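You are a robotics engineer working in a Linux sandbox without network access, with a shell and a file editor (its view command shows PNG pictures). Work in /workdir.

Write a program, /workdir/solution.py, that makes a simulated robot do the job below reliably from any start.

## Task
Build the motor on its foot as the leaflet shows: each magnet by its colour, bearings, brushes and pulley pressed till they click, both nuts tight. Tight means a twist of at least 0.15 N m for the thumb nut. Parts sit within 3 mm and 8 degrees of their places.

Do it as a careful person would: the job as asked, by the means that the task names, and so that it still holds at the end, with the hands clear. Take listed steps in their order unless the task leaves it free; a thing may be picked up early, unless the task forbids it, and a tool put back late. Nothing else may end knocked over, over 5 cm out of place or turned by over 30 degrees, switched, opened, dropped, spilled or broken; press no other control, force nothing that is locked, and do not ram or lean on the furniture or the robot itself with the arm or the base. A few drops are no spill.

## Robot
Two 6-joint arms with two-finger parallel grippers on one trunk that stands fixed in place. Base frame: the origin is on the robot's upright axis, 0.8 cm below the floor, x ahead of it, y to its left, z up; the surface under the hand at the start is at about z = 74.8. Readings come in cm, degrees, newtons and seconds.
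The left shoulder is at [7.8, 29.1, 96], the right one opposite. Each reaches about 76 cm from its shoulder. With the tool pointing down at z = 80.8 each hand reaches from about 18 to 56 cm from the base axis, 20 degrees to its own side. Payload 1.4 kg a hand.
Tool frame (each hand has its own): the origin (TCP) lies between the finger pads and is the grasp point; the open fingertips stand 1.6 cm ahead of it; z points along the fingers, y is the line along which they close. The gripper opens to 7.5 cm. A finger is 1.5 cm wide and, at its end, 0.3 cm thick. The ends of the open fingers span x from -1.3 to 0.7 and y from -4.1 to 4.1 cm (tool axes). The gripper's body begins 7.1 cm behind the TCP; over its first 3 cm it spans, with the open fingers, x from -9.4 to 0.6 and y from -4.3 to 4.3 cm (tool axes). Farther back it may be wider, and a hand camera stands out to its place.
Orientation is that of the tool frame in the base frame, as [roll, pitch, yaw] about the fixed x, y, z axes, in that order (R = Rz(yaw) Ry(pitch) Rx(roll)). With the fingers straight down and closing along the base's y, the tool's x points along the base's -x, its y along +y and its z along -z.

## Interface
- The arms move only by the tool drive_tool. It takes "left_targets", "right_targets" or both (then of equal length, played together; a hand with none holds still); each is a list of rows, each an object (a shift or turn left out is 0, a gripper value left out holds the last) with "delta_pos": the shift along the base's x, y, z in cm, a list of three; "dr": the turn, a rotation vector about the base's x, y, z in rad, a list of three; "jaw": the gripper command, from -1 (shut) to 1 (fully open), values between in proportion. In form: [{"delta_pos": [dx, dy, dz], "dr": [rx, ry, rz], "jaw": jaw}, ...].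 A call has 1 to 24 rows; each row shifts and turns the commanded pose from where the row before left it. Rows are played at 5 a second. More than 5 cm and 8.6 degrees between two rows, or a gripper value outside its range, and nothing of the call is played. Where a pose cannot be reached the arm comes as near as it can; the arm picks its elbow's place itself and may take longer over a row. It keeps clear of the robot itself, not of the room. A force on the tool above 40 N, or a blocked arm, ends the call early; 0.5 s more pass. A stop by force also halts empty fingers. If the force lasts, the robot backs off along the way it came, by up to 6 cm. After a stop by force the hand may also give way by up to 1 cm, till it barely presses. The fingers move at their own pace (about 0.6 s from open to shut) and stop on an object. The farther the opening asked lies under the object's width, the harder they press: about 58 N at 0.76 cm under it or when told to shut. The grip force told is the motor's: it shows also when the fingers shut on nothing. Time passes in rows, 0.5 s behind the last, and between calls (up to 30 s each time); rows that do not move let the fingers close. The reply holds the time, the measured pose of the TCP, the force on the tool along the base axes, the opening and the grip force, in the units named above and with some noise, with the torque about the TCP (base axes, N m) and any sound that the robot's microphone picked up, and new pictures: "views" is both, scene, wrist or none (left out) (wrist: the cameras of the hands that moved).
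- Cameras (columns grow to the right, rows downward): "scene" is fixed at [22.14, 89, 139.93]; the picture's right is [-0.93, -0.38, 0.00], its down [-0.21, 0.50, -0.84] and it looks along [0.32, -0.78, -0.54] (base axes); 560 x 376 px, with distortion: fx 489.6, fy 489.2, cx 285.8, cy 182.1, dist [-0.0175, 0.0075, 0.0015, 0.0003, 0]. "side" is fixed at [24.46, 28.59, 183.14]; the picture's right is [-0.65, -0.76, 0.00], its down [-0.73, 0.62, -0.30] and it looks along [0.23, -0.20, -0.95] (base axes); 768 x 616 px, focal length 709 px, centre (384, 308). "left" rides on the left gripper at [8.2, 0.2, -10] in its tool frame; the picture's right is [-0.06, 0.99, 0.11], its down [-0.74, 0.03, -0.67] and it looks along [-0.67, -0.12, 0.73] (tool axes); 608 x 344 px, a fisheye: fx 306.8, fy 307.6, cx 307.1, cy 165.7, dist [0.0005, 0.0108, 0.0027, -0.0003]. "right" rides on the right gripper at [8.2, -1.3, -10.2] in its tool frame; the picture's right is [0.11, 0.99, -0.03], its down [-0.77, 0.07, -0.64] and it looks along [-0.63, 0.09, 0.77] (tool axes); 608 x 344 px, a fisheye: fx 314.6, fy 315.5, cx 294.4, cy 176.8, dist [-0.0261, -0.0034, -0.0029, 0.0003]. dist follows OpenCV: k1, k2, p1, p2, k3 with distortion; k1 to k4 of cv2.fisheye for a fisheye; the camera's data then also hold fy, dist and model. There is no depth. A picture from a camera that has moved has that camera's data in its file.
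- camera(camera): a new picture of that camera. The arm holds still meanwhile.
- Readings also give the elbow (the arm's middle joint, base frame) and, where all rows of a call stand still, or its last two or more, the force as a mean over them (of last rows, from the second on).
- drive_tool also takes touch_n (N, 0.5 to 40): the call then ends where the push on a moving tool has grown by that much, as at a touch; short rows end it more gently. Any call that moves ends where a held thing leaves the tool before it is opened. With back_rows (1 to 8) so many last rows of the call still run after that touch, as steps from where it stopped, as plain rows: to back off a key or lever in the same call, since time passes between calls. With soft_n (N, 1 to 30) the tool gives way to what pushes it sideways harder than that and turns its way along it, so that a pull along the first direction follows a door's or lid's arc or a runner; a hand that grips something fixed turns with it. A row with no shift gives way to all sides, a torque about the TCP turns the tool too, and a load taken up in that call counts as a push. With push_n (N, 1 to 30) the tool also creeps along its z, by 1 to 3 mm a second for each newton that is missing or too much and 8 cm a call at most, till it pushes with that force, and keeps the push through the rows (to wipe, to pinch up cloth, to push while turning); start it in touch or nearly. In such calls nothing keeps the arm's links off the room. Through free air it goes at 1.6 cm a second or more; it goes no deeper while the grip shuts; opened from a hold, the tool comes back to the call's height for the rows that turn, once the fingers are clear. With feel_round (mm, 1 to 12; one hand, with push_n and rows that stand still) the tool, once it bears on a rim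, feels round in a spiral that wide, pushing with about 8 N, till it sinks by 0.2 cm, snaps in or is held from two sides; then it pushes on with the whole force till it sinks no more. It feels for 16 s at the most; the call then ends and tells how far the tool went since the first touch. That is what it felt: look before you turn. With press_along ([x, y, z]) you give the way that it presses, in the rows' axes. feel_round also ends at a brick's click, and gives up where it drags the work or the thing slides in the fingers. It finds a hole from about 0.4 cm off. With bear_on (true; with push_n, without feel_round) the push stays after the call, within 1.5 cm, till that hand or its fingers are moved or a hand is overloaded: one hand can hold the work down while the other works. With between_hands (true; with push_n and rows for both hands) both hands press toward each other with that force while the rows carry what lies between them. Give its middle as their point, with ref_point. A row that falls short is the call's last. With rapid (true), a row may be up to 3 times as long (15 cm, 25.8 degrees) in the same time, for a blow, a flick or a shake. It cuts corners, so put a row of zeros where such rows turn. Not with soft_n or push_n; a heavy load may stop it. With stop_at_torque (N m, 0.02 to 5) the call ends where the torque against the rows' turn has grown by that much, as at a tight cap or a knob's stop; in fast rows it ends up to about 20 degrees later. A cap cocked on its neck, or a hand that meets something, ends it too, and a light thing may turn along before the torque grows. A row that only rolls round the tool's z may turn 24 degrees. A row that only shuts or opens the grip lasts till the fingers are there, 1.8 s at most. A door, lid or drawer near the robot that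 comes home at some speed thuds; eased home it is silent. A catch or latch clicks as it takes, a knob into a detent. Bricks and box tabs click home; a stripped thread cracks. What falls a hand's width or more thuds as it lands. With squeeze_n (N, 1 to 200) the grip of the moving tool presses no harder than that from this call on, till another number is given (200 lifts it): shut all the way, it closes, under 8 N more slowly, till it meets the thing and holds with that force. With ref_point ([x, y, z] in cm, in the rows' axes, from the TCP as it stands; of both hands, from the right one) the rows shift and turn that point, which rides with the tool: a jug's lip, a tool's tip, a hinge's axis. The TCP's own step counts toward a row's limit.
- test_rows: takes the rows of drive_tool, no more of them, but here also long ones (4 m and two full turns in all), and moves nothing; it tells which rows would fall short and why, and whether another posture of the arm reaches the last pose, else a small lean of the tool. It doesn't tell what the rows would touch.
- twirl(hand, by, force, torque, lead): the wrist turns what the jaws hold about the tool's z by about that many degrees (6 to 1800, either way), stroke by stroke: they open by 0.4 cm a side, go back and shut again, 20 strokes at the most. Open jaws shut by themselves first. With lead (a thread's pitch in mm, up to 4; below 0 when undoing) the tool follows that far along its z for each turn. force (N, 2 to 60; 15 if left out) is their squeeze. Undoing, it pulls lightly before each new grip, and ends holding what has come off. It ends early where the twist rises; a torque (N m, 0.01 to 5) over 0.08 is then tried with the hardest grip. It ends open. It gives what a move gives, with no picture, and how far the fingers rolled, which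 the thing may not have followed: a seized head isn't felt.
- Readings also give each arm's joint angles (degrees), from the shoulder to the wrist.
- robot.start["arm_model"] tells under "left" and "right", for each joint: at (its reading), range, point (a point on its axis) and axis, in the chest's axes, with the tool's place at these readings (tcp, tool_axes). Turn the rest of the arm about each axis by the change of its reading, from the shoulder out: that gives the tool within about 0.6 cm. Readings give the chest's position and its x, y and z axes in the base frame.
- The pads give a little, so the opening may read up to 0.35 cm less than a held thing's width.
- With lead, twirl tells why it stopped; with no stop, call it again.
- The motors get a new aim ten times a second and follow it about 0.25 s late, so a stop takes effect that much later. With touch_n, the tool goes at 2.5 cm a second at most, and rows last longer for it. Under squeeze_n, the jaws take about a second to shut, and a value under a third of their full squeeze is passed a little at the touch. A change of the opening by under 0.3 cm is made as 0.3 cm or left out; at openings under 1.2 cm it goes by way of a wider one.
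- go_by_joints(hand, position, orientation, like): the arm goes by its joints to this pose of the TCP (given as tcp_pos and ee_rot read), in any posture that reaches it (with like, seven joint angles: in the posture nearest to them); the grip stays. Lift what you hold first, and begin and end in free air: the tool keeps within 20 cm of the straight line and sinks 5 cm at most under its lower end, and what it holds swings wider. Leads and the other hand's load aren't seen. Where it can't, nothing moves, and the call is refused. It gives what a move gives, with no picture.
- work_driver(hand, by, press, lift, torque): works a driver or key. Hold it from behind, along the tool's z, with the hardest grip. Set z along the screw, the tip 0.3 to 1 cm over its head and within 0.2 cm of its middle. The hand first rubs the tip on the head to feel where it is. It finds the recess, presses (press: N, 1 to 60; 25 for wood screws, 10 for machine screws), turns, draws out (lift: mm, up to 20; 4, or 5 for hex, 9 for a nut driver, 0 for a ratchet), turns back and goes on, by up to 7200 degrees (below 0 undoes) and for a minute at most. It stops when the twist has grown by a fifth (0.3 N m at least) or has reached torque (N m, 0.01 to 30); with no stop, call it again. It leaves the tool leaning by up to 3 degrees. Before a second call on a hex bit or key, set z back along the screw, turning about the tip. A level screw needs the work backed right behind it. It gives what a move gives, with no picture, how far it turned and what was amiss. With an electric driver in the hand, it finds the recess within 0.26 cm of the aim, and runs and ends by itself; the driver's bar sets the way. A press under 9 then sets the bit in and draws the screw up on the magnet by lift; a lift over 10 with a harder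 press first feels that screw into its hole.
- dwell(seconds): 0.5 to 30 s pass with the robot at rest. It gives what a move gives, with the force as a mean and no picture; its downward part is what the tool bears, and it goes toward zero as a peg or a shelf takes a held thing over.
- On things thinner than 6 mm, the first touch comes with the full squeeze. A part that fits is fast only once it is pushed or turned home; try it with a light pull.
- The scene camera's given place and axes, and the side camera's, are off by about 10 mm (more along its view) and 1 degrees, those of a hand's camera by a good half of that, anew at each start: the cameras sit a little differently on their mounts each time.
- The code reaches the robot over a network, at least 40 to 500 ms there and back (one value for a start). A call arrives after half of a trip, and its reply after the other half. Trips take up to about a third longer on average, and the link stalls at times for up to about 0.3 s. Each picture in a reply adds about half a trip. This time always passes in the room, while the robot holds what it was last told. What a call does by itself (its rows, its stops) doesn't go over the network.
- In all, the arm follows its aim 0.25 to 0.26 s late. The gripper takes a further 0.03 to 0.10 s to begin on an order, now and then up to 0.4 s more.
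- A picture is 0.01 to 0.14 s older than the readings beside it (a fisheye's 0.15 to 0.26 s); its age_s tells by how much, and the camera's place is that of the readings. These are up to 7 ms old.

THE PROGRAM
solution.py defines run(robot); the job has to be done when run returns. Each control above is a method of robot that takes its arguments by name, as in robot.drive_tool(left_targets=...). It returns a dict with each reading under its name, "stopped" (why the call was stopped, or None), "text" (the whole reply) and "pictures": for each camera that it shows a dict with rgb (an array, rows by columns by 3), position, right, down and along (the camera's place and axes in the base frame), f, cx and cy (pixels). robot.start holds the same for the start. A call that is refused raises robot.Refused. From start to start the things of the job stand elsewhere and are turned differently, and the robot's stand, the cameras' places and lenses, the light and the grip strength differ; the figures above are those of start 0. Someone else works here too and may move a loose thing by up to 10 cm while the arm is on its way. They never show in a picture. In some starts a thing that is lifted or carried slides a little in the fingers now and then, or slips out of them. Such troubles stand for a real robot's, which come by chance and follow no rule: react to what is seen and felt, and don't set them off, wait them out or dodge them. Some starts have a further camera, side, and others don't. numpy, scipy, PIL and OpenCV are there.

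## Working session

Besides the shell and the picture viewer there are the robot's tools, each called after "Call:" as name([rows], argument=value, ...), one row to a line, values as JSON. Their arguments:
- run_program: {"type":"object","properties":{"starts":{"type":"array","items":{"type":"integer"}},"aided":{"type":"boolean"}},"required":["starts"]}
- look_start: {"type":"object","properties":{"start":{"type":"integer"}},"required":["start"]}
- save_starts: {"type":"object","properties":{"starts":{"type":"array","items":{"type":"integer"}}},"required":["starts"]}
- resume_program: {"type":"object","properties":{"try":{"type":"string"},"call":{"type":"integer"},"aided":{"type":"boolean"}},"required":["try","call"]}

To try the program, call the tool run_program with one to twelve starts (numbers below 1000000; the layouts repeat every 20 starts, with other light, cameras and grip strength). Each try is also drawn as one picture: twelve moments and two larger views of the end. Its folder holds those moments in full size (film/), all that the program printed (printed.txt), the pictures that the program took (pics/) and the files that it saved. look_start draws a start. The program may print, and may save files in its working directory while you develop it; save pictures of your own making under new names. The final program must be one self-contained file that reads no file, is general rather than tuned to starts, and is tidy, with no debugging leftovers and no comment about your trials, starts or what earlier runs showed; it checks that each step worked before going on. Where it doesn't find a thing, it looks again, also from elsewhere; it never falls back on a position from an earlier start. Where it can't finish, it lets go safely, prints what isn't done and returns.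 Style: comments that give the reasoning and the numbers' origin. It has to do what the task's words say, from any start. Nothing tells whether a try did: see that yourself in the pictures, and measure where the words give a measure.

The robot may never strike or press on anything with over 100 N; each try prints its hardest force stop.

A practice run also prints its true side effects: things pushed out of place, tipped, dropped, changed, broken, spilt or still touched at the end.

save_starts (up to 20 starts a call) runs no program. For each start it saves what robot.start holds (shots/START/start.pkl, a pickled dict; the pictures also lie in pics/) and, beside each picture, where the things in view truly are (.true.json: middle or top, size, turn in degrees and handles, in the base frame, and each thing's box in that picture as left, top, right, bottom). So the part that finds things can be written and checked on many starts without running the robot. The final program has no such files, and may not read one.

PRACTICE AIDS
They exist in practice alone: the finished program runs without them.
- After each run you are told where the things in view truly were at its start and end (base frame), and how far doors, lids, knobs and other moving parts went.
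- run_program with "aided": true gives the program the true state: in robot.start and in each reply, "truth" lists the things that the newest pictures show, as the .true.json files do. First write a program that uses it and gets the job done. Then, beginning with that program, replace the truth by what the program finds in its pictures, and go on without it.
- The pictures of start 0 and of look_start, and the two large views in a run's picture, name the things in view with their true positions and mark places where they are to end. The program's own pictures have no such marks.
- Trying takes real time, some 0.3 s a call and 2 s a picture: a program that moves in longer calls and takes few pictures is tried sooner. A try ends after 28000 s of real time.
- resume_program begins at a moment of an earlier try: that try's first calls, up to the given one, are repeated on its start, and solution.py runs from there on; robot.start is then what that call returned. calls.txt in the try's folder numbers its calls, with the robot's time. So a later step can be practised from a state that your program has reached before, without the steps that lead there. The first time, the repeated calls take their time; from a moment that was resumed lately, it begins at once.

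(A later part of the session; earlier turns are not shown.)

```bash
cd /workdir && cat src/a_geom.py src/b_view.py src/c_arm.py
```

```text
import itertools
import math
from collections import namedtuple

import cv2
import numpy as np
from scipy.ndimage import gaussian_filter1d
from scipy.spatial import ConvexHull
from scipy.spatial.distance import cdist
from scipy.spatial.transform import Rotation

UP = np.array([0.0, 0.0, 1.0])


def unit(v):
    v = np.asarray(v, float)
    return v / (np.linalg.norm(v, axis=-1, keepdims=True) + 1e-12)


def rot(vector):
    return cv2.Rodrigues(np.asarray(vector, float))[0]


def rotvec(matrix):
    return Rotation.from_matrix(matrix).as_rotvec()


def pose(turn=None, place=(0, 0, 0)):
    T = np.eye(4)
    if turn is not None:
        T[:3, :3] = turn
    T[:3, 3] = place
    return T


def inverse(T):
    return pose(T[:3, :3].T, -T[:3, :3].T @ T[:3, 3])


def apply(T, points):
    return np.asarray(points, float) @ T[:3, :3].T + T[:3, 3]


def difference(A, B):
    """The turn (rad, base axes) and shift that lead from pose B to pose A."""
    return np.r_[rotvec(A[:3, :3] @ B[:3, :3].T), A[:3, 3] - B[:3, 3]]


def moved(T, twist):
    return pose(rot(twist[:3]) @ T[:3, :3], T[:3, 3] + twist[3:])


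def shifted(T, shift):
    T = np.array(T)
    T[..., :3, 3] += shift
    return T


def about(axis, degrees):
    return rot(unit(axis) * math.radians(degrees))


def wrap(degrees):
    return (degrees + 180.0) % 360.0 - 180.0


def signed_angle(a, b, axis):
    a = a - axis * (a @ axis)
    b = b - axis * (b @ axis)
    return math.degrees(math.atan2(np.cross(a, b) @ axis, a @ b))


class Kinematics:
    JOINTS = (0, 1, 3, 4, 5, 6)

    def __init__(self, start, side):
        m = start["arm_model"][side]
        chest = pose(np.array(start["chest axes"]).T, start["chest position"])
        j = list(self.JOINTS)
        self.shift = np.zeros(3)
        self.q0 = np.array(m["at"])[j]
        self.range = np.array(m["range"])[j]
        self.points = apply(chest, np.array(m["point"])[j])
        self.axes = unit(np.array(m["axis"])[j] @ chest[:3, :3].T)
        u, _, vt = np.linalg.svd(np.array(m["tool_axes"]).T)
        self.tool0 = chest @ pose(u @ vt, m["tcp"])
        square = np.array([0.0, 0.0, 90.0, 90.0, 90.0, 0.0])
        links = self.links(square)
        self.points = np.array([apply(T, p) for T, p in zip(links, self.points)])
        self.axes = np.array([T[:3, :3] @ a for T, a in zip(links, self.axes)]).round()
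        self.tool0, self.q0 = links[-1] @ self.tool0, square
        self.base = self.points[0]
        self.shoulder = self.points[1] - [self.base[0], self.base[1], 0]
        self.upper = np.linalg.norm(self.points[2] - self.points[1])
        fore = self.points[3] - self.points[2]
        self.fore, self.crank = np.linalg.norm(fore), math.atan2(fore[2], fore[0])
        self.wrist0 = np.array([*self.points[5][:2], self.points[4][2]])
        self.neck = self.points[3][2] - self.wrist0[2]
        self.wrist = apply(inverse(self.tool0), self.wrist0)
        self.mirror = self.axes[0][2]

    def links(self, q):
        """How each link has moved from the posture q0, for one or many sets of joint angles."""
        screws = np.zeros((6, 4, 4))
        screws[:, :3, :3] = np.cross(np.eye(3), self.axes[:, None])
        screws[:, :3, 3] = np.cross(self.points, self.axes)
        angle = np.radians(q - self.q0)[..., None, None]
        turns = np.eye(4) + np.sin(angle) * screws + (1 - np.cos(angle)) * (screws @ screws)
        return list(itertools.accumulate(np.moveaxis(turns, -3, 0), np.matmul, initial=pose(None, self.shift)))[1:]

    def forward(self, q):
        return self.links(q)[-1] @ self.tool0

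    def solve(self, T):
        """Joint angles for one or many tool poses, and how many degrees they stay clear of every limit."""
        T = np.asarray(T)
        R = T[..., :3, :3]
        w = T[..., :3, 3] + R @ self.wrist - self.shift - [self.base[0], self.base[1], 0]
        az = np.arctan2(w[..., 1], w[..., 0])
        out = np.stack([np.cos(az), np.sin(az), 0 * az], -1)
        side = np.cross(UP, out)
        z = R[..., 2]
        pitch = np.arctan2((z * out).sum(-1), -z[..., 2])
        swing = np.arcsin(np.clip((z * side).sum(-1), -1, 1))
        ahead = out * np.cos(pitch)[..., None] + UP * np.sin(pitch)[..., None]
        roll = np.arctan2((np.cross(-ahead, R[..., 0]) * z).sum(-1), (-ahead * R[..., 0]).sum(-1))
        r = np.hypot(w[..., 0], w[..., 1]) - self.neck * np.sin(pitch) - self.shoulder[0]
        h = w[..., 2] + self.neck * np.cos(pitch) - self.shoulder[2]
        d = np.hypot(r, h)
        c = (self.upper ** 2 + self.fore ** 2 - d * d) / (2 * self.upper * self.fore)
        elbow = np.arccos(np.clip(c, -1, 1)) - self.crank
        lift = np.arctan2(r, h) - np.arccos(np.clip((self.upper ** 2 + d * d - self.fore ** 2) / (2 * self.upper * d), -1, 1))
        q = np.degrees(np.stack([self.mirror * az, lift, math.pi - elbow, elbow - lift - pitch,
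                                 math.pi / 2 - self.mirror * swing, self.mirror * roll], -1))
        margin = np.minimum(q - self.range[:, 0], self.range[:, 1] - q).min(-1)
        # A stretched elbow counts as a limit too, and so does a wrist so near that the camera meets the shoulder.
        return q, np.min([margin, 5 * (self.upper + self.fore - d), 3 * (np.hypot(w[..., 0], w[..., 1]) - 18)], 0)

    def jacobian(self, q, point=None):
        """Turn (rad) and shift (cm) of the tool at a point, for one radian of each joint."""
        links = np.array(self.links(q))
        point = (links[-1] @ self.tool0)[:3, 3] if point is None else point
        axes = np.einsum("jab,jb->ja", links[:, :3, :3], self.axes)
        pivots = np.einsum("jab,jb->ja", links[:, :3, :3], self.points) + links[:, :3, 3]
        return np.vstack([axes.T, np.cross(axes, point - pivots).T])

    def refine(self, q, T):
        """Joint readings come in tenths of a degree; the TCP, in tenths of a millimetre, sharpens them."""
        weight = np.array([1 / math.radians(0.1)] * 3 + [1 / 0.015] * 3)
        J = self.jacobian(q) * weight[:, None] * math.radians(1)
        return q + np.linalg.solve(J.T @ J + np.eye(6) / 0.1 ** 2, J.T @ (weight * difference(shifted(T, self.shift), self.forward(q))))


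# ---------------------------------------------------------------- pictures

def sample(image, uv, method=cv2.INTER_LINEAR):
    """Bilinear samples of an image at any array of pixel positions."""
    flat = np.ascontiguousarray(uv, np.float32).reshape(-1, 2)
    count = len(flat)
    flat = np.pad(flat, ((0, -count % 512 if count else 512), (0, 0))).reshape(-1, 512, 2)
    out = cv2.remap(image, flat, None, method, borderMode=cv2.BORDER_REPLICATE)
    return out.reshape(-1, *image.shape[2:])[:count].reshape(uv.shape[:-1] + image.shape[2:])


def blur(image, sigma):
    return cv2.GaussianBlur(image, (0, 0), sigma)


def disc(radius):
    return cv2.getStructuringElement(cv2.MORPH_ELLIPSE, (2 * radius + 1, 2 * radius + 1))


def stated_pose(picture):
    u, _, vt = np.linalg.svd(np.array([picture["right"], picture["down"], picture["along"]]).T)
    return pose(u @ vt, picture["position"])


class Lens:
    """The fisheye of a hand camera (OpenCV's model), in the camera's own axes."""

    def __init__(self, picture):
        self.focal = np.array([picture["f"], picture.get("fy", picture["f"])])
        self.centre = np.array([picture["cx"], picture["cy"]])
        self.k = np.array(picture["dist"], float)
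        self.shape = picture["rgb"].shape[:2]
        radius = np.linalg.norm(np.stack(np.meshgrid(*map(np.arange, self.shape[::-1])), -1) - self.centre, axis=-1)
        rings = radius.astype(int).ravel()
        light = np.bincount(rings, picture["rgb"].max(-1).ravel() > 22) / np.maximum(np.bincount(rings), 1)
        self.lit = (radius < np.flatnonzero(light > 0.5).max() - 6).astype(np.uint8)
        self.lit = np.pad(self.lit[3:-3, 3:-3], 3)

    def bend(self, t):
        t2 = t * t
        return 1 + t2 * (self.k[0] + t2 * (self.k[1] + t2 * (self.k[2] + t2 * self.k[3])))

    def project(self, points):
        r = np.hypot(points[..., 0], points[..., 1]) + 1e-9
        t = np.arctan2(r, points[..., 2])
        return self.centre + self.focal * points[..., :2] * (t * self.bend(np.minimum(t, 1.3)) / r)[..., None]

    def rays(self, uv):
        xy = (uv - self.centre) / self.focal
        r = t = np.hypot(xy[..., 0], xy[..., 1]) + 1e-9
        for _ in range(6):
            t = r / self.bend(np.minimum(t, 1.3))
        return np.concatenate([xy * (np.sin(t) / r)[..., None], np.cos(t)[..., None]], -1)


# ---------------------------------------------------------------- arms

# Degrees that a joint stays behind its command for friction, unloaded and for each N m it bears, and half its gear play.
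FRICTION = np.array([[0.4, 0.55, 0.58, 0.75, 0.75, 0.85], [0, 0.11, 0.06, 0.28, 0, 0]])
PLAY = np.array([0.17, 0.08, 0.05, 0.1, 0.13, 0.16])
# N m that a motor gives for each degree between command and reading.
STIFFNESS = np.radians([80.0, 80.0, 80.0, 10.0, 10.0, 10.0])
# Degrees that the two bending wrist joints sag, unread, under the level hand's weight.
SAG = (0.8, 0.35)
OPEN = 7.5
TIP = np.array([0.03, 0.0, 1.6])
WORKING = np.array([20.0, 35, 100, 45, 90, 0])
HOME = np.array([-20.0, 8, 98, 74, 90, 0])


class Failure(Exception):
    """A step didn't work; the caller looks again and tries anew."""


class Arm:
    def __init__(self, robot, side):
        self.robot, self.side = robot, side
        self.kin = Kinematics(robot.start, side)
        picture = robot.start["pictures"][side]
        self.lens = Lens(picture)
        self.read(robot.start)
        self.stated_mount = inverse(self.reading) @ stated_pose(picture)
        self.mount = self.stated_mount
        self.offset, self.residue, self.slack = np.zeros(6), np.zeros(6), np.zeros(6)
        self.command, self.friction = self.q.copy(), FRICTION
        self.lag_doubt = np.diag(np.r_[0.3 * FRICTION.ravel(), np.zeros(7)] ** 2)
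        self.push, self.push_point = np.zeros(3), TIP
        self.other = self.held = self.hold = None

    def read(self, reply):
        side = self.side
        turn = Rotation.from_euler("xyz", reply[side + "_ee_rot"], degrees=True).as_matrix()
        self.reading = pose(turn, reply[side + "_tcp_pos"])
        self.q = self.kin.refine(np.array(reply[side + "_joint angles"])[list(self.kin.JOINTS)], self.reading)
        self.width = reply[side + "_grip_width"]
        self.force = np.array(reply.get(side + "_mean force", reply[side + "_contact_force"]))
        self.torque = np.array(reply[side + "_wrist_torque"])
        self.reply = reply

    def bend(self, q):
        """What the true joint angles have beyond the motors' readings q."""
        pitch, swing = math.radians(180 - q[1] - q[2] - q[3]), math.radians(90 - q[4])
        return self.offset + [0, 0, 0, SAG[0] * math.sin(pitch), SAG[1] * math.sin(swing) * math.cos(pitch), 0]

    def angles(self):
        return self.q + self.bend(self.q) - self.slack + self.residue

    def tool(self):
        return self.kin.forward(self.angles())

    def loads(self, q):
        """A row of ones, and one of the N m that the arm's own weight puts on each joint."""
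        moments = np.sin(np.radians([q[1], q[1] + q[2] - 13, 180 - q[1] - q[2] - q[3]])) * [7.7, 4.8, 1.3]
        return np.abs([np.ones(6), [0, moments.sum(), moments[1:].sum(), moments[2], 0, 0]])

    def band(self, q):
        return (self.friction * self.loads(q)).sum(0)

    def strain(self, q, force):
        """How far the commands must lie beyond the joints for the hand to exert a force at its push point."""
        return self.kin.jacobian(q, apply(self.kin.forward(q), self.push_point))[3:].T @ force / 100 / STIFFNESS

    def play(self, commands, jaw=None, push=None, **options):
        """Plays joint commands as rows, while the hand's force goes over to push. Returns why it stopped early, or None."""
        push = self.push if push is None else np.array(push, float)
        for first in range(0, len(commands), 24):
            part = np.array([self.command, *commands[first:first + 24]])
            strains = [self.strain(q, force) for q, force in zip(part, np.linspace(self.push, push, len(part)))]
            twists = [difference(b, a) for a, b in itertools.pairwise(self.kin.forward(part + strains))]
            rows = [{"delta_pos": twist[3:].tolist(), "dr": twist[:3].tolist()} for twist in twists]
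            if jaw is not None:
                rows[0]["jaw"] = float(np.clip(2 * jaw / OPEN - 1, -1, 1))
            before = self.q
            self.read(self.robot.drive_tool(**{self.side + "_targets": rows}, **options))
            stopped = self.reply["stopped"] or ("out of reach" if "out of reach" in self.reply["text"] else None)
            # Each link trails its motor, by up to the play, on the side from which the motor last came.
            came_from = before - self.slack
            for command in () if stopped else part[1:]:
                came_from = np.where(np.abs(command - part[-1]) > 2 * self.band(self.q) + 0.6, command, came_from)
            self.slack = np.clip(self.q - came_from, -PLAY, PLAY)
            # After a stop the robot goes on from where it has got to.
            self.command, self.push = (self.q.copy(), 0 * push) if stopped else (part[-1], push)
            if stopped:
                return stopped
        return None

    def steps(self, corners, step):
        """Joint commands along a polyline from the present command, at most `step` cm of tool travel apart."""
        out, last = [], self.command
        for corner in corners:
            J = max((self.kin.jacobian(q) @ np.radians(corner - last) for q in (last, (last + corner) / 2, corner)),
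                    key=lambda twist: np.linalg.norm(twist[3:]))
            count = int(max(np.linalg.norm(J[3:]) / step, np.linalg.norm(J[:3]) * 36 / step,
                            np.abs(corner - last).max() * 0.5 / step)) + 1
            out += [last + (corner - last) * (i + 1) / count for i in range(count)]
            last = corner
        return out

    def follow(self, corners, step=3.0, free=True, **options):
        """Goes through sets of true joint angles; each command leads its joint by the friction band and the play."""
        start, motor, slack, way, lead = self.q, self.q, self.slack, np.zeros(6), []
        for corner in corners:
            goal = corner - self.bend(corner) - self.residue
            moves = np.abs(goal + slack - motor) > 0.1
            turned = np.where(moves, np.sign(goal + slack - motor), way)
            if (turned != way).any():
                lead.append(motor + turned * self.band(motor))
            way, slack = turned, np.where(moves, turned * PLAY, slack)
            motor = np.where(moves, goal + slack, motor)
            lead.append(motor + way * self.band(motor))
        commands = [self.command] + self.steps(lead, step)
        # The last step is eased out, so that no joint overshoots.
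        ending = [commands[-1] + (commands[-2] - commands[-1]) * share for share in (0.35, 0.08, 0)]
        stopped = self.play(commands[1:-1] + ending, **options)
        if free and not stopped:
            self.learn_lag(np.where(np.abs(self.q - start) > 0.15, way, 0))
        return stopped

    def learn_lag(self, way):
        """A joint that has just moved rests one band behind its command.

        A Kalman filter shares out what differs among the friction, the commanded pose's slow drift and the load's weight.
        """
        offsets = np.c_[np.degrees(np.linalg.inv(self.kin.jacobian(self.q))), self.strain(self.q, UP)]
        H = np.hstack([*map(np.diag, way * self.loads(self.q)), offsets])[way != 0]
        error = (self.command - self.q - way * self.band(self.q))[way != 0]
        P = self.lag_doubt + np.diag(np.repeat([0, 1e-4, 0.012, 0], [12, 3, 3, 1]) ** 2)
        gain = P @ H.T @ np.linalg.inv(H @ P @ H.T + np.diag(0.25 ** 2 + 0.3 * error ** 2))
        step, self.lag_doubt = gain @ error, P - gain @ H @ P
        self.friction = self.friction + step[:12].reshape(2, 6)
        self.command, self.push = self.command - offsets @ step[12:], self.push + step[18] * UP

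    def expect_weight(self, doubt):
        self.lag_doubt[18], self.lag_doubt[:, 18], self.lag_doubt[18, 18] = 0, 0, doubt ** 2

    def line(self, *poses):
        """Joint angles along the straight ways from the tool's pose through the given ones."""
        way = []
        for a, b in itertools.pairwise((self.tool(), *poses)):
            twist = difference(b, a)
            count = int(max(np.linalg.norm(twist[3:]) / 2.0, np.linalg.norm(twist[:3]) / 0.1)) + 1
            way += [moved(a, twist * (i + 1) / count) for i in range(count)]
        corners, margins = self.kin.solve(way)
        if margins.min() < 1:
            raise Failure("a straight move leaves the arm's reach")
        return list(corners)

    def grip(self, opening, **options):
        self.expect_weight(0)
        self.play([self.q] * 3, jaw=opening, push=np.zeros(3), **options)

    def nudge(self, change):
        """Turns motors by fractions of a degree: their commands creep up to where the friction lets go."""
        goal, way = self.q + change, np.sign(change)
        for lead in np.arange(-0.3, 1.2, 0.13):
            if not way.any():
                break
            self.play([goal + way * (self.band(goal) + lead)])
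            way = np.where((goal - self.q) * way > 0.09, way, 0)

    def sinking(self, point):
        """How a point of the tool moves for each degree by which the shoulder alone lowers the arm."""
        return self.kin.jacobian(self.angles(), apply(self.tool(), point))[3:, 1] * math.radians(1)

    def trim(self, T, point=TIP, across=0.12, along=0.12, tilt=2.5, tries=3):
        """Brings a point of the tool to where pose T has it, by as few joints as will do.

        The tolerances are in cm across and along the way on which the shoulder lowers it, and in degrees.
        """
        way, weight = unit(self.sinking(point)), np.eye(6) / math.radians(tilt)
        weight[3:, 3:] = np.eye(3) / across + np.outer(way, way) * (1 / along - 1 / across)
        for _ in range(tries):
            here = self.tool() @ pose(None, point)
            error = weight @ difference(T @ pose(None, point), here)
            J = weight @ self.kin.jacobian(self.angles(), here[:3, 3]) * math.radians(1)
            best, change = error @ error - 0.5, np.zeros(6)
            for used in map(np.array, list(itertools.product((0, 1), repeat=6))[1:]):
                x = np.linalg.lstsq(J * used, error, rcond=None)[0] * used
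                # A joint that breaks loose jumps by some 0.15 degrees at least, and lands within about 0.1.
                x = np.sign(x) * np.maximum(np.abs(x), 0.15)
                cost = ((J @ x - error) ** 2).sum() + ((J * used * 0.1) ** 2).sum()
                if cost < best:
                    best, change = cost, x
            if not change.any():
                break
            self.nudge(np.where(change != 0, change + np.sign(change) * PLAY - self.slack, 0))
        return apply(T, point) - apply(self.tool(), point)

    def believe(self, T):
        """Takes T, which a picture showed, for the tool's true pose."""
        self.residue = self.residue + self.kin.solve(T)[0] - self.angles()
```

```bash
cd /workdir && cat src/d_shapes.py src/f_fit.py
```

```text
# ---------------------------------------------------------------- shapes of the parts

def circle(radius, x=0.0, y=0.0, start=0.0, end=360.0):
    whole = end - start >= 360
    a = np.radians(np.linspace(start, end, int((end - start) / (7.5 if radius > 0.7 else 15)) + (not whole), endpoint=not whole))
    return np.c_[x + radius * np.cos(a), y + radius * np.sin(a)]


def oblong(length, width, x=0.0, y=0.0, turn=0.0):
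    corners = np.array([[-1, -1], [1, -1], [1, 1], [-1, 1]]) * [length / 2, width / 2] + [x, y]
    return corners @ about(UP, turn)[:2, :2].T


def sector(inner, outer, middle, half):
    span = {"start": middle - half, "end": middle + half}
    return np.vstack([circle(outer, **span), circle(inner, **span)[::-1]])


def hull(*outlines):
    points = np.vstack(outlines)
    return points[ConvexHull(points).vertices]


class Prism:
    """An outline with holes, drawn out along z from low to high."""
    CELL, RIM = 0.04, 2.0

    def __init__(self, colour, low, high, outline, *holes):
        self.colour, self.low, self.high = colour, low, high
        self.loops = [outline] + [hole[::-1] for hole in holes]
        self.box = np.array([[*outline.min(0), low], [*outline.max(0), high]])
        self.field = None

    def corners(self):
        return np.vstack([np.c_[self.loops[0], np.full(len(self.loops[0]), z)] for z in (self.low, self.high)])

    def flat_distance(self, xy):
        origin = self.box[0, :2] - self.RIM
        if self.field is None:
            size = ((self.box[1, :2] + self.RIM - origin) / self.CELL).astype(int) + 2
            cells = (np.stack(np.meshgrid(*map(np.arange, size)), -1) * self.CELL + origin).astype(np.float32)
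            nearest, inside = np.full(cells.shape[:2], np.inf), np.zeros(cells.shape[:2], bool)
            for loop in self.loops:
                for a, b in zip(loop, np.roll(loop, -1, 0)):
                    x, y, d = cells[..., 0] - a[0], cells[..., 1] - a[1], b - a
                    t = np.clip((x * d[0] + y * d[1]) / (d @ d), 0, 1)
                    nearest = np.minimum(nearest, (x - t * d[0]) ** 2 + (y - t * d[1]) ** 2)
                    inside ^= ((cells[..., 1] < a[1]) != (cells[..., 1] < b[1])) & ((x * d[1] < y * d[0]) == (d[1] > 0))
            self.field = (np.sqrt(nearest) * np.where(inside, -1, 1)).astype(np.float32)
        within = np.clip(xy, origin, self.box[1, :2] + self.RIM)
        d, beyond = sample(self.field, (within - origin) / self.CELL), np.linalg.norm(xy - within, axis=-1)
        return np.where(beyond > 0, np.hypot(d, beyond), d)

    def distance(self, points):
        flat = self.flat_distance(points[..., :2])
        tall = np.maximum(self.low - points[..., 2], points[..., 2] - self.high)
        return np.where((flat > 0) & (tall > 0), np.hypot(flat, tall), np.maximum(flat, tall))

    def entry(self, origins, rays, shrink=0.0):
        """How far each ray runs before it is inside; infinite if it misses."""
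        with np.errstate(divide="ignore", invalid="ignore"):
            a, b = (self.box[0] + shrink - origins) / rays, (self.box[1] - shrink - origins) / rays
        first, last = np.maximum(np.minimum(a, b).max(-1), 0), np.maximum(a, b).min(-1)
        out, through = np.full(len(rays), np.inf), np.flatnonzero(first < last)
        if len(through) and self.high - self.low > 2 * shrink:
            first, last = first[through, None], last[through, None]
            t = first + (last - first) * np.linspace(0, 1, int(min((last - first).max() / 0.08, 60)) + 2)
            xy = np.broadcast_to(origins, rays.shape)[through, None, :2] + t[..., None] * rays[through, None, :2]
            out[through] = np.where(self.flat_distance(xy) < -shrink, t, np.inf).min(1)
        return out

    def edges(self, eye, spacing):
        """Points, directions and outward normals along the rims, the corners and the outline as seen from eye."""
        out = []
        for loop in self.loops:
            sides = np.roll(loop, -1, 0) - loop
            lengths, ahead = np.linalg.norm(sides, axis=1), unit(sides)
            normals, ends = ahead[:, ::-1] * [1, -1], np.cumsum(lengths)
            count = max(int(ends[-1] / spacing), 8)
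            along = (np.arange(count) + 0.5) * ends[-1] / count
            k = np.searchsorted(ends, along)
            xy, zero = loop[k] + ahead[k] * (along - ends[k] + lengths[k])[:, None], np.zeros(count)
            for z, face in ((self.low, -1), (self.high, 1)):
                out.append(np.c_[xy, zero + z, ahead[k], zero, normals[k], zero + face])
            facing = ((eye[:2] - loop) * normals).sum(1) > 0
            corner = (facing != np.roll(facing, 1)) | (facing & ((normals * np.roll(normals, 1, 0)).sum(1) < 0.7))
            count = int((self.high - self.low) / spacing)
            for k in np.flatnonzero(corner) if count else ():
                row = np.tile([*loop[k], 0, 0, 0, 1, *unit(normals[k] + normals[k - 1]), 0], (count, 1))
                row[:, 2] = self.low + (np.arange(count) + 0.5) * (self.high - self.low) / count
                out.append(row)
        return np.vstack(out)


class Shape:
    def __init__(self, *prisms):
        self.prisms = prisms
        self.box = np.array([np.min([p.box[0] for p in prisms], 0), np.max([p.box[1] for p in prisms], 0)])
        self.middle, self.radius = self.box.mean(0), np.linalg.norm(self.box[1] - self.box[0]) / 2
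        corners = np.vstack([p.corners() for p in prisms])
        self.corners = corners[ConvexHull(corners).vertices]

    def distance(self, points):
        return np.min([p.distance(points) for p in self.prisms], 0)


STUD, WINDOW, POCKET, SLOTS = 3.9, 1.95, -4.2, (0.8, 5.0)
SHAPES = {
    "foot": Shape(
        Prism("dark", 0, 0.3, oblong(9.0, 5.0)), Prism("dark", 0.3, 1.18, oblong(12.34, 8.34)),
        Prism("red", 1.18, 1.2, oblong(4.08, 0.82, 0, -3.54)), Prism("blue", 1.18, 1.2, oblong(4.08, 0.82, 0, 3.54)),
        Prism("light", 1.18, 1.53, circle(2.9)), Prism("light", 1.53, 2.17, circle(1.77), circle(1.29)),
        Prism("light", 1.53, 2.17, sector(1.7, 2.59, 0, 26)), Prism("light", 1.53, 2.17, sector(1.7, 2.59, 180, 26)),
        Prism("steel", 1.18, 9.55, circle(0.23, STUD)), Prism("steel", 1.18, 9.55, circle(0.23, -STUD))),
    "bearing": Shape(Prism("steel", 0, 0.8, circle(1.19), circle(0.44)), Prism("orange", -0.01, 0.81, circle(1.0), circle(0.64))),
    "red magnet": Shape(Prism("red", 0, 4.4, sector(1.97, 2.55, 90, 58))),
    "blue magnet": Shape(Prism("blue", 0, 4.4, sector(1.97, 2.55, 90, 58))),
    "armature": Shape(
        Prism("steel", 0, 10.88, circle(0.39)), Prism("copper", 1.1, 4.7, circle(1.4)), Prism("steel", 1.5, 4.1, circle(1.66)),
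        Prism("copper", 4.7, 5.08, circle(2.33))),
    "spacer": Shape(Prism("brass", 0, 0.8, circle(0.79), circle(0.43))),
    "can": Shape(Prism("steel", 0, 6.2, circle(2.89), circle(2.65))),
    "shield": Shape(
        Prism("light", 0, 0.85, hull(circle(2.9), circle(0.9, STUD), circle(0.9, -STUD)), circle(0.48), circle(0.29, STUD),
              circle(0.29, -STUD), oblong(0.84, 0.65, 0, WINDOW), oblong(0.84, 0.65, 0, -WINDOW)),
        Prism("light", 0.85, 1.28, circle(1.43), circle(1.23))),
    "brush": Shape(Prism("dark", 0, 1.72, oblong(0.8, 0.56)), Prism("yellow", 1.72, 2.95, oblong(1.18, 0.8))),
    "nut": Shape(Prism("brass", 0, 0.4, circle(0.6), circle(0.28)), Prism("brass", 0.4, 1.3, circle(1.08), circle(0.28))),
    "fan": Shape(
        Prism("cream", 0, 2.0, circle(0.92), circle(0.42)), Prism("cream", 0.8, 1.0, circle(2.5), circle(0.6)),
        *[Prism("cream", 1.0, 1.8, oblong(1.7, 0.19, 1.64, 0, 45 * k)) for k in range(8)]),
    "pulley": Shape(
        Prism("dark", 0, 0.2, circle(1.2), circle(0.6)), Prism("dark", 0, 1.4, circle(0.85), circle(0.43)),
        Prism("dark", 1.2, 1.4, circle(1.2), circle(0.6))),
    "block": Shape(
        Prism("wood", 0, 0.6, oblong(14.0, 5.0)),
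        Prism("wood", 0, 2.4, oblong(15.0, 6.0), circle(1.75, POCKET), *(oblong(0.9, 0.7, x) for x in SLOTS))),
}


class Body:
    """A thing in the room: a shape, its size against the nominal one, and its pose."""

    def __init__(self, kind, T, scale):
        self.kind, self.shape, self.T, self.scale = kind, SHAPES[kind], T, scale

    def at(self, T):
        return Body(self.kind, T, self.scale)

    def local(self, points):
        return (points - self.T[:3, 3]) @ self.T[:3, :3] / self.scale

    def world(self, points):
        return apply(self.T, np.asarray(points) * self.scale)

    def middle(self):
        return self.world(self.shape.middle)

    def corners(self):
        return self.world(self.shape.corners)

    def distance(self, points, exact_within=3.0):
        p = self.local(points)
        d = np.linalg.norm(np.maximum(np.maximum(self.shape.box[0] - p, p - self.shape.box[1]), 0), axis=-1)
        near = d < exact_within
        if near.any():
            d[near] = self.shape.distance(p[near])
        return d * self.scale

    def entries(self, origins, rays, shrink=0.0):
        origins, rays = self.local(origins), rays @ self.T[:3, :3]
        out = np.full((len(self.shape.prisms), len(rays)), np.inf)
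        near = np.linalg.norm(np.cross(self.shape.middle - origins, rays), axis=-1) < self.shape.radius
        if near.any():
            origins = np.broadcast_to(origins, rays.shape)[near]
            out[:, near] = [p.entry(origins, rays[near], shrink) for p in self.shape.prisms]
        return out * self.scale

    def edges(self, eye):
        """The edges that the body itself doesn't hide from eye, about four pixels apart."""
        local = self.local(eye)
        spacing = max(np.linalg.norm(local - self.shape.middle) / 75, 0.15)
        rows = np.vstack([p.edges(local, spacing) for p in self.shape.prisms])
        # A rim that goes on flush into a neighbouring prism is no edge.
        real = self.shape.distance(rows[:, :3] + rows[:, 6:] * [0.06, 0.06, -0.005]) > 0
        points = self.world(rows[real, :3])
        seen = np.isinf(self.entries(points, unit(eye - points), 0.025).min(0))
        return points[seen], rows[real][seen, 3:6] @ self.T[:3, :3].T


# ---------------------------------------------------------------- shape of the hand

class Convex:
    """A convex piece of the hand in tool axes; it rides along y with `slide` times the opening."""

    def __init__(self, corners, slide=0.0):
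        self.corners, self.slide = np.array(corners, float), np.array([0, slide, 0])
        self.planes = np.unique(ConvexHull(self.corners).equations.round(5), axis=0)

    def blocks(self, a, b, width, swell):
        """Which of the straight lines from the points a to b pass through the piece."""
        da, db = ((p - self.slide * width) @ self.planes[:, :3].T + self.planes[:, 3] - swell for p in (a, b))
        t = da / (da - db + 1e-12)
        first, last = np.where(da > 0, t, 0).max(-1), np.where(db > 0, t, 1).min(-1)
        return (first < last) & ~((da > 0) & (db > 0)).any(-1)


def brick(xs, ys, zs, slide=0.0):
    return Convex(list(itertools.product(xs, ys, zs)), slide)


FINGER_END = [[0.7, 0, 1.6], [-0.3, 0, 1.6], [0.7, 0.2, 1.6], [-0.3, 0.2, 1.6], [0.7, 0, -1.6], [0.7, 0.75, -1.6], [-3.8, 0, -1.6], [-3.8, 0.75, -1.6]]
FINGER_ROOT = FINGER_END[4:] + [[0.7, 2.35, -5.5], [0.7, 2.35, -7], [0.7, 0.3, -7], [-9.4, 0.3, -7], [-9.4, 2.35, -7], [-9.4, 2.35, -5.5], [-9.4, 0.2, -3.6], [-9.4, 1.6, -3.6]]
FINGERS = [Convex(np.array(piece) * [1, side, 1], side / 2) for piece in (FINGER_END, FINGER_ROOT) for side in (1, -1)]
HAND = FINGERS + [
    brick((-4.4, 0.7), (-2.4, 3.6), (-8.0, -6.6), -0.5), brick((-9.4, -4.4), (-3.6, 2.4), (-8.0, -6.6), 0.5),
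    brick((-9.6, 0.7), (-4.3, 4.3), (-10.1, -7.4)), brick((-9.6, -1.4), (-3, 3), (-20, -10))]
# Corners of the two fingers' outlines as their own camera sees them: from the pad's back edge over the tip to the root.
FINGER_OUTLINES = {side: np.array([[-3.8, 0.12, -2.22], [-0.57, -0.01, 1.57], [0.62, 0.02, 1.61], [0.65, 0.27, 1.63],
                                   [0.64, 0.77, -1.08], *root])
                   for side, root in ((1, [[0.69, 2.51, -5.32], [0.61, 2.4, -6.5]]), (-1, [[0.66, 2.41, -5.1], [1.12, 2.05, -6.5]]))}
SHUT = -0.22                           # the pads give when they meet, though the opening reads 0


def hand_mask(arm, width):
    """1 where a picture shows the room: not the own fingers, and not the black beyond the fisheye's circle."""
    free = np.zeros(arm.lens.shape, np.uint8)
    free[2:-2, 2:-2] = 1
    for piece in HAND[:-1]:
        corners = apply(inverse(arm.mount), piece.corners + piece.slide * width)
        lines = corners[:, None] + (corners[None] - corners[:, None]) * np.array([0, 0.25, 0.5])[:, None, None, None]
        cv2.fillConvexPoly(free, cv2.convexHull(arm.lens.project(lines.reshape(-1, 3)).round().astype(np.int32)), 0)
    return cv2.erode(free * arm.lens.lit, disc(3)).astype(np.float32)


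# ---------------------------------------------------------------- fitting shapes to the edges in pictures

class Profiles:
    """How strong an edge a view shows at each half pixel across expected edges."""

    def __init__(self, view, points, directions, reach):
        self.view, self.points = view, points
        self.uv = view.project(points)
        ahead = unit(view.project(points + 0.02 * directions) - self.uv)
        self.normal = ahead[:, ::-1] * [1, -1]
        self.offsets = np.arange(-reach - 1.5, reach + 1.6, 0.5)
        across = self.uv[:, None] + self.normal[:, None] * self.offsets[:, None]
        lines = sample(view.image(), across + ahead[:, None] * np.array([-1.3, 0, 1.3])[:, None, None, None], cv2.INTER_CUBIC)
        self.slope = gaussian_filter1d(lines.mean(0), 1.3, axis=1, order=1, mode="nearest") * 2
        skew = gaussian_filter1d(lines[2] - lines[0], 1.3, axis=1, mode="nearest") / 2.6
        self.raw = np.sqrt(np.maximum((self.slope ** 2).sum(-1) - (skew ** 2).sum(-1), 0))
        # Half strength at a step of some 8 % a pixel, which is well above the sensor's grain.
        level = 3 + 0.08 * lines[1].mean((1, 2))[:, None]
        self.strength = self.raw ** 2 / (self.raw ** 2 + level ** 2)

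    def jacobian(self, pivot):
        """Pixels across each edge for a turn about pivot and for a shift."""
        shift = np.stack([((self.view.project(self.points + 0.01 * e) - self.uv) * self.normal).sum(1) * 100 for e in np.eye(3)], 1)
        return np.c_[np.cross(self.points - pivot, shift), shift]

    def peaks(self, expected, width):
        """The place and strength of the likeliest edge near the expected offsets."""
        raw, rows = self.raw, np.arange(len(self.raw))
        crest = (raw[:, 1:-1] >= raw[:, :-2]) & (raw[:, 1:-1] > raw[:, 2:])
        merit = crest * self.strength[:, 1:-1] * raw[:, 1:-1] ** 0.3
        k = (merit * np.exp(-0.5 * ((self.offsets[1:-1] - expected[:, None]) / width) ** 2)).argmax(1) + 1
        a, b, c = raw[rows, k - 1], raw[rows, k], raw[rows, k + 1]
        return self.offsets[k] + np.clip(0.25 * (c - a) / (2 * b - a - c + 1e-6), -0.25, 0.25), self.strength[rows, k] * crest[rows, k - 1]


def align(profiles, pivot, basis, offset, search, zoom=0.0):
    """The twist basis @ x that lays expected edges on seen ones; x + offset is a priori normal with unit spread.

    Returns x, its covariance, the share of the edges that is then found, and how large things look against their models.
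    """
    Js = [p.jacobian(pivot) @ basis for p in profiles]
    size = basis.shape[1]
    x = np.zeros(size)
    if search:
        rng = np.random.default_rng(0)
        # Trials are spread where the pictures can tell them apart, and draw together round the best ones.
        pixels = math.sqrt(np.mean(np.vstack(Js) ** 2) * size)
        trials = np.vstack([x, rng.normal(0, 1.1, (900, size)) - offset])
        for spread in (0.3, 0.1, 0.0):
            merit = -0.004 * ((trials + offset) ** 2).sum(1)
            for p, J in zip(profiles, Js):
                table = gaussian_filter1d(p.strength, max(pixels * spread, 0.5), axis=1, mode="constant")[::2]
                table[:, [0, -1]] = 0
                k = np.clip((J[::2] @ trials.T - p.offsets[0]) * 2 + 0.5, 0, table.shape[1] - 1).astype(int)
                merit += np.take_along_axis(table, k, 1).sum(0) * 2 / sum(map(len, Js))
            best = trials[np.argsort(-merit)[:10]]
            trials = np.vstack([best, np.repeat(best, 50, 0) + rng.normal(0, spread + 1e-9, (500, size))])
        x = best[0]
    # A thing's size in a picture tells its distance only roughly, so each view may scale it a little.
    count = len(profiles)
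    Js = [np.c_[J, np.outer(p.jacobian(pivot)[:, 3:] @ (pivot - p.view.T[:3, 3]) * zoom, own)] for p, J, own in zip(profiles, Js, np.eye(count))]
    x, offset = np.pad(x, (0, count)), np.pad(offset, (0, count))
    for width in (2.0, 1.4, 1.0, 0.8, 0.8):
        H, g, found = np.eye(len(x)), x + offset, []
        for p, J in zip(profiles, Js):
            place, strength = p.peaks(J @ x, width)
            miss = J @ x - place
            found.append(strength / (1 + (miss / width) ** 2) ** 2)
            # Half a pixel of error per edge point; neighbours share much of theirs.
            weight = found[-1] / 0.5 ** 2 * min(1, 150 / len(J))
            H, g = H + J.T @ (J * weight[:, None]), g + J.T @ (miss * weight)
        x = x - np.linalg.solve(H, g)
    return x[:size], np.linalg.inv(H)[:size, :size], np.concatenate(found).mean(), 1 - zoom * np.average(x[size:], weights=[f.sum() + 1 for f in found])


def unhidden(view, points, others):
    """Which points the view shows, with the hands as they stood and the other bodies in the way."""
    eye = view.T[:3, 3]
    seen = sample(view.lens.lit, view.project(points), cv2.INTER_NEAREST) > 0
    for tool, width in view.hands():
        a, b = (apply(inverse(tool), p) for p in (points, eye))
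        for piece in HAND:
            seen &= ~piece.blocks(a, b, width, 0.14)
    rays = unit(eye - points)
    for other in others:
        seen &= other.entries(points, rays, 0.025).min(0) > np.linalg.norm(eye - points, axis=-1)
    return seen


def spread(turn, shift):
    """A basis of twists from the spreads of the turn (degrees) and of the shift (cm) along the base's axes."""
    sigma = np.r_[np.radians(turn) * np.ones(3), np.array(shift) * np.ones(3)]
    return np.diag(sigma)[:, sigma > 0]


def on_table(turn, shift):
    return spread((0, 0, turn), (shift, shift, 0))


class Fit:
    """Moves bodies, as one rigid group, onto their edges in the views."""

    def __init__(self, bodies, views, basis, others=(), rounds=3, search=True, pivot=None, zoom=0.02):
        self.pivot, self.x = bodies[0].middle() if pivot is None else pivot, np.zeros(basis.shape[1])
        self.support, self.count, self.doubt = 0.0, 0, basis @ basis.T
        self.change, self.size = np.eye(4), 1.0
        starts = [body.T for body in bodies]
        for turn in range(rounds):
            wide, profiles = search and turn < (rounds + 1) // 3, []
            for view in views:
                eye, edges = view.T[:3, 3], []
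                for body in bodies:
                    points, directions = body.edges(eye)
                    seen = unhidden(view, points, [b for b in (*bodies, *others) if b is not body])
                    seen &= np.abs((unit(points - eye) * directions).sum(1)) < 0.97
                    edges.append(np.c_[points, directions][seen])
                edges = np.vstack(edges)
                if len(edges) >= 6:
                    sway = np.abs(basis[3:]).max() + np.abs(basis[:3]).max() * bodies[0].shape.radius
                    reach = min(3 + 2.2 * sway * view.lens.focal[0] / np.linalg.norm(eye - self.pivot), 60) if wide else 4
                    profiles.append(Profiles(view, edges[:, :3], edges[:, 3:], round(reach)))
            if not profiles:
                self.support, self.count = 0.0, 0
                break
            step, doubt, self.support, self.size = align(profiles, self.pivot + (basis @ self.x)[3:], basis, self.x, wide, zoom)
            self.x, self.doubt = self.x + step, basis @ doubt @ basis.T
            self.count = sum(len(p.uv) for p in profiles)
            self.change = moved(pose(None, self.pivot), basis @ self.x) @ pose(None, -self.pivot)
            for body, T in zip(bodies, starts):
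                body.T = self.change @ T
        self.twist = basis @ self.x


def finger_edges(width, eye):
    points, directions = [], []
    for side, (k, count) in itertools.product((1, -1), enumerate((14, 4, 3, 14, 20, 6))):
        # The pad's edges are outlines only when the camera looks at the pad's face.
        if k >= 2 or width / 2 - side * eye[1] > 1.0 and width > 1.5:
            a, b = (FINGER_OUTLINES[side][k:k + 2] + [0, width / 2, 0]) * [1, side, 1]
            margin = 0.3 if count < 5 else 0.1
            points.append(a + (b - a) * np.linspace(margin, 1 - margin, count)[:, None])
            directions.append(np.tile(unit(b - a), (count, 1)))
    return np.vstack(points), np.vstack(directions)


def find_mount(arm, views):
    """Where the camera truly sits on the hand: the fingers, open and shut, are its calibration target."""
    basis, x, eye = spread(0.45, (0.45, 0.45, 0.65)), np.zeros(6), arm.stated_mount[:3, 3]
    for reach in (50, 50, 4, 4, 4):
        profiles = []
        for view in views:
            view.T = moved(arm.stated_mount, basis @ x)
            profiles.append(Profiles(view, *finger_edges(view.width if view.width > 0.05 else SHUT, eye), reach))
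        step, doubt, support, _ = align(profiles, eye, -basis, x, reach > 4)
        x = x + step
    if support < 0.4:
        x, doubt = 0 * x, np.eye(6)
    arm.mount = arm.seen_mount = moved(arm.stated_mount, basis @ x)
    arm.mount_information = np.linalg.inv(basis @ doubt @ basis.T + np.diag(POSE_DOUBT ** 2))
    for view in views:
        view.T = view.predicted()
    return support
```

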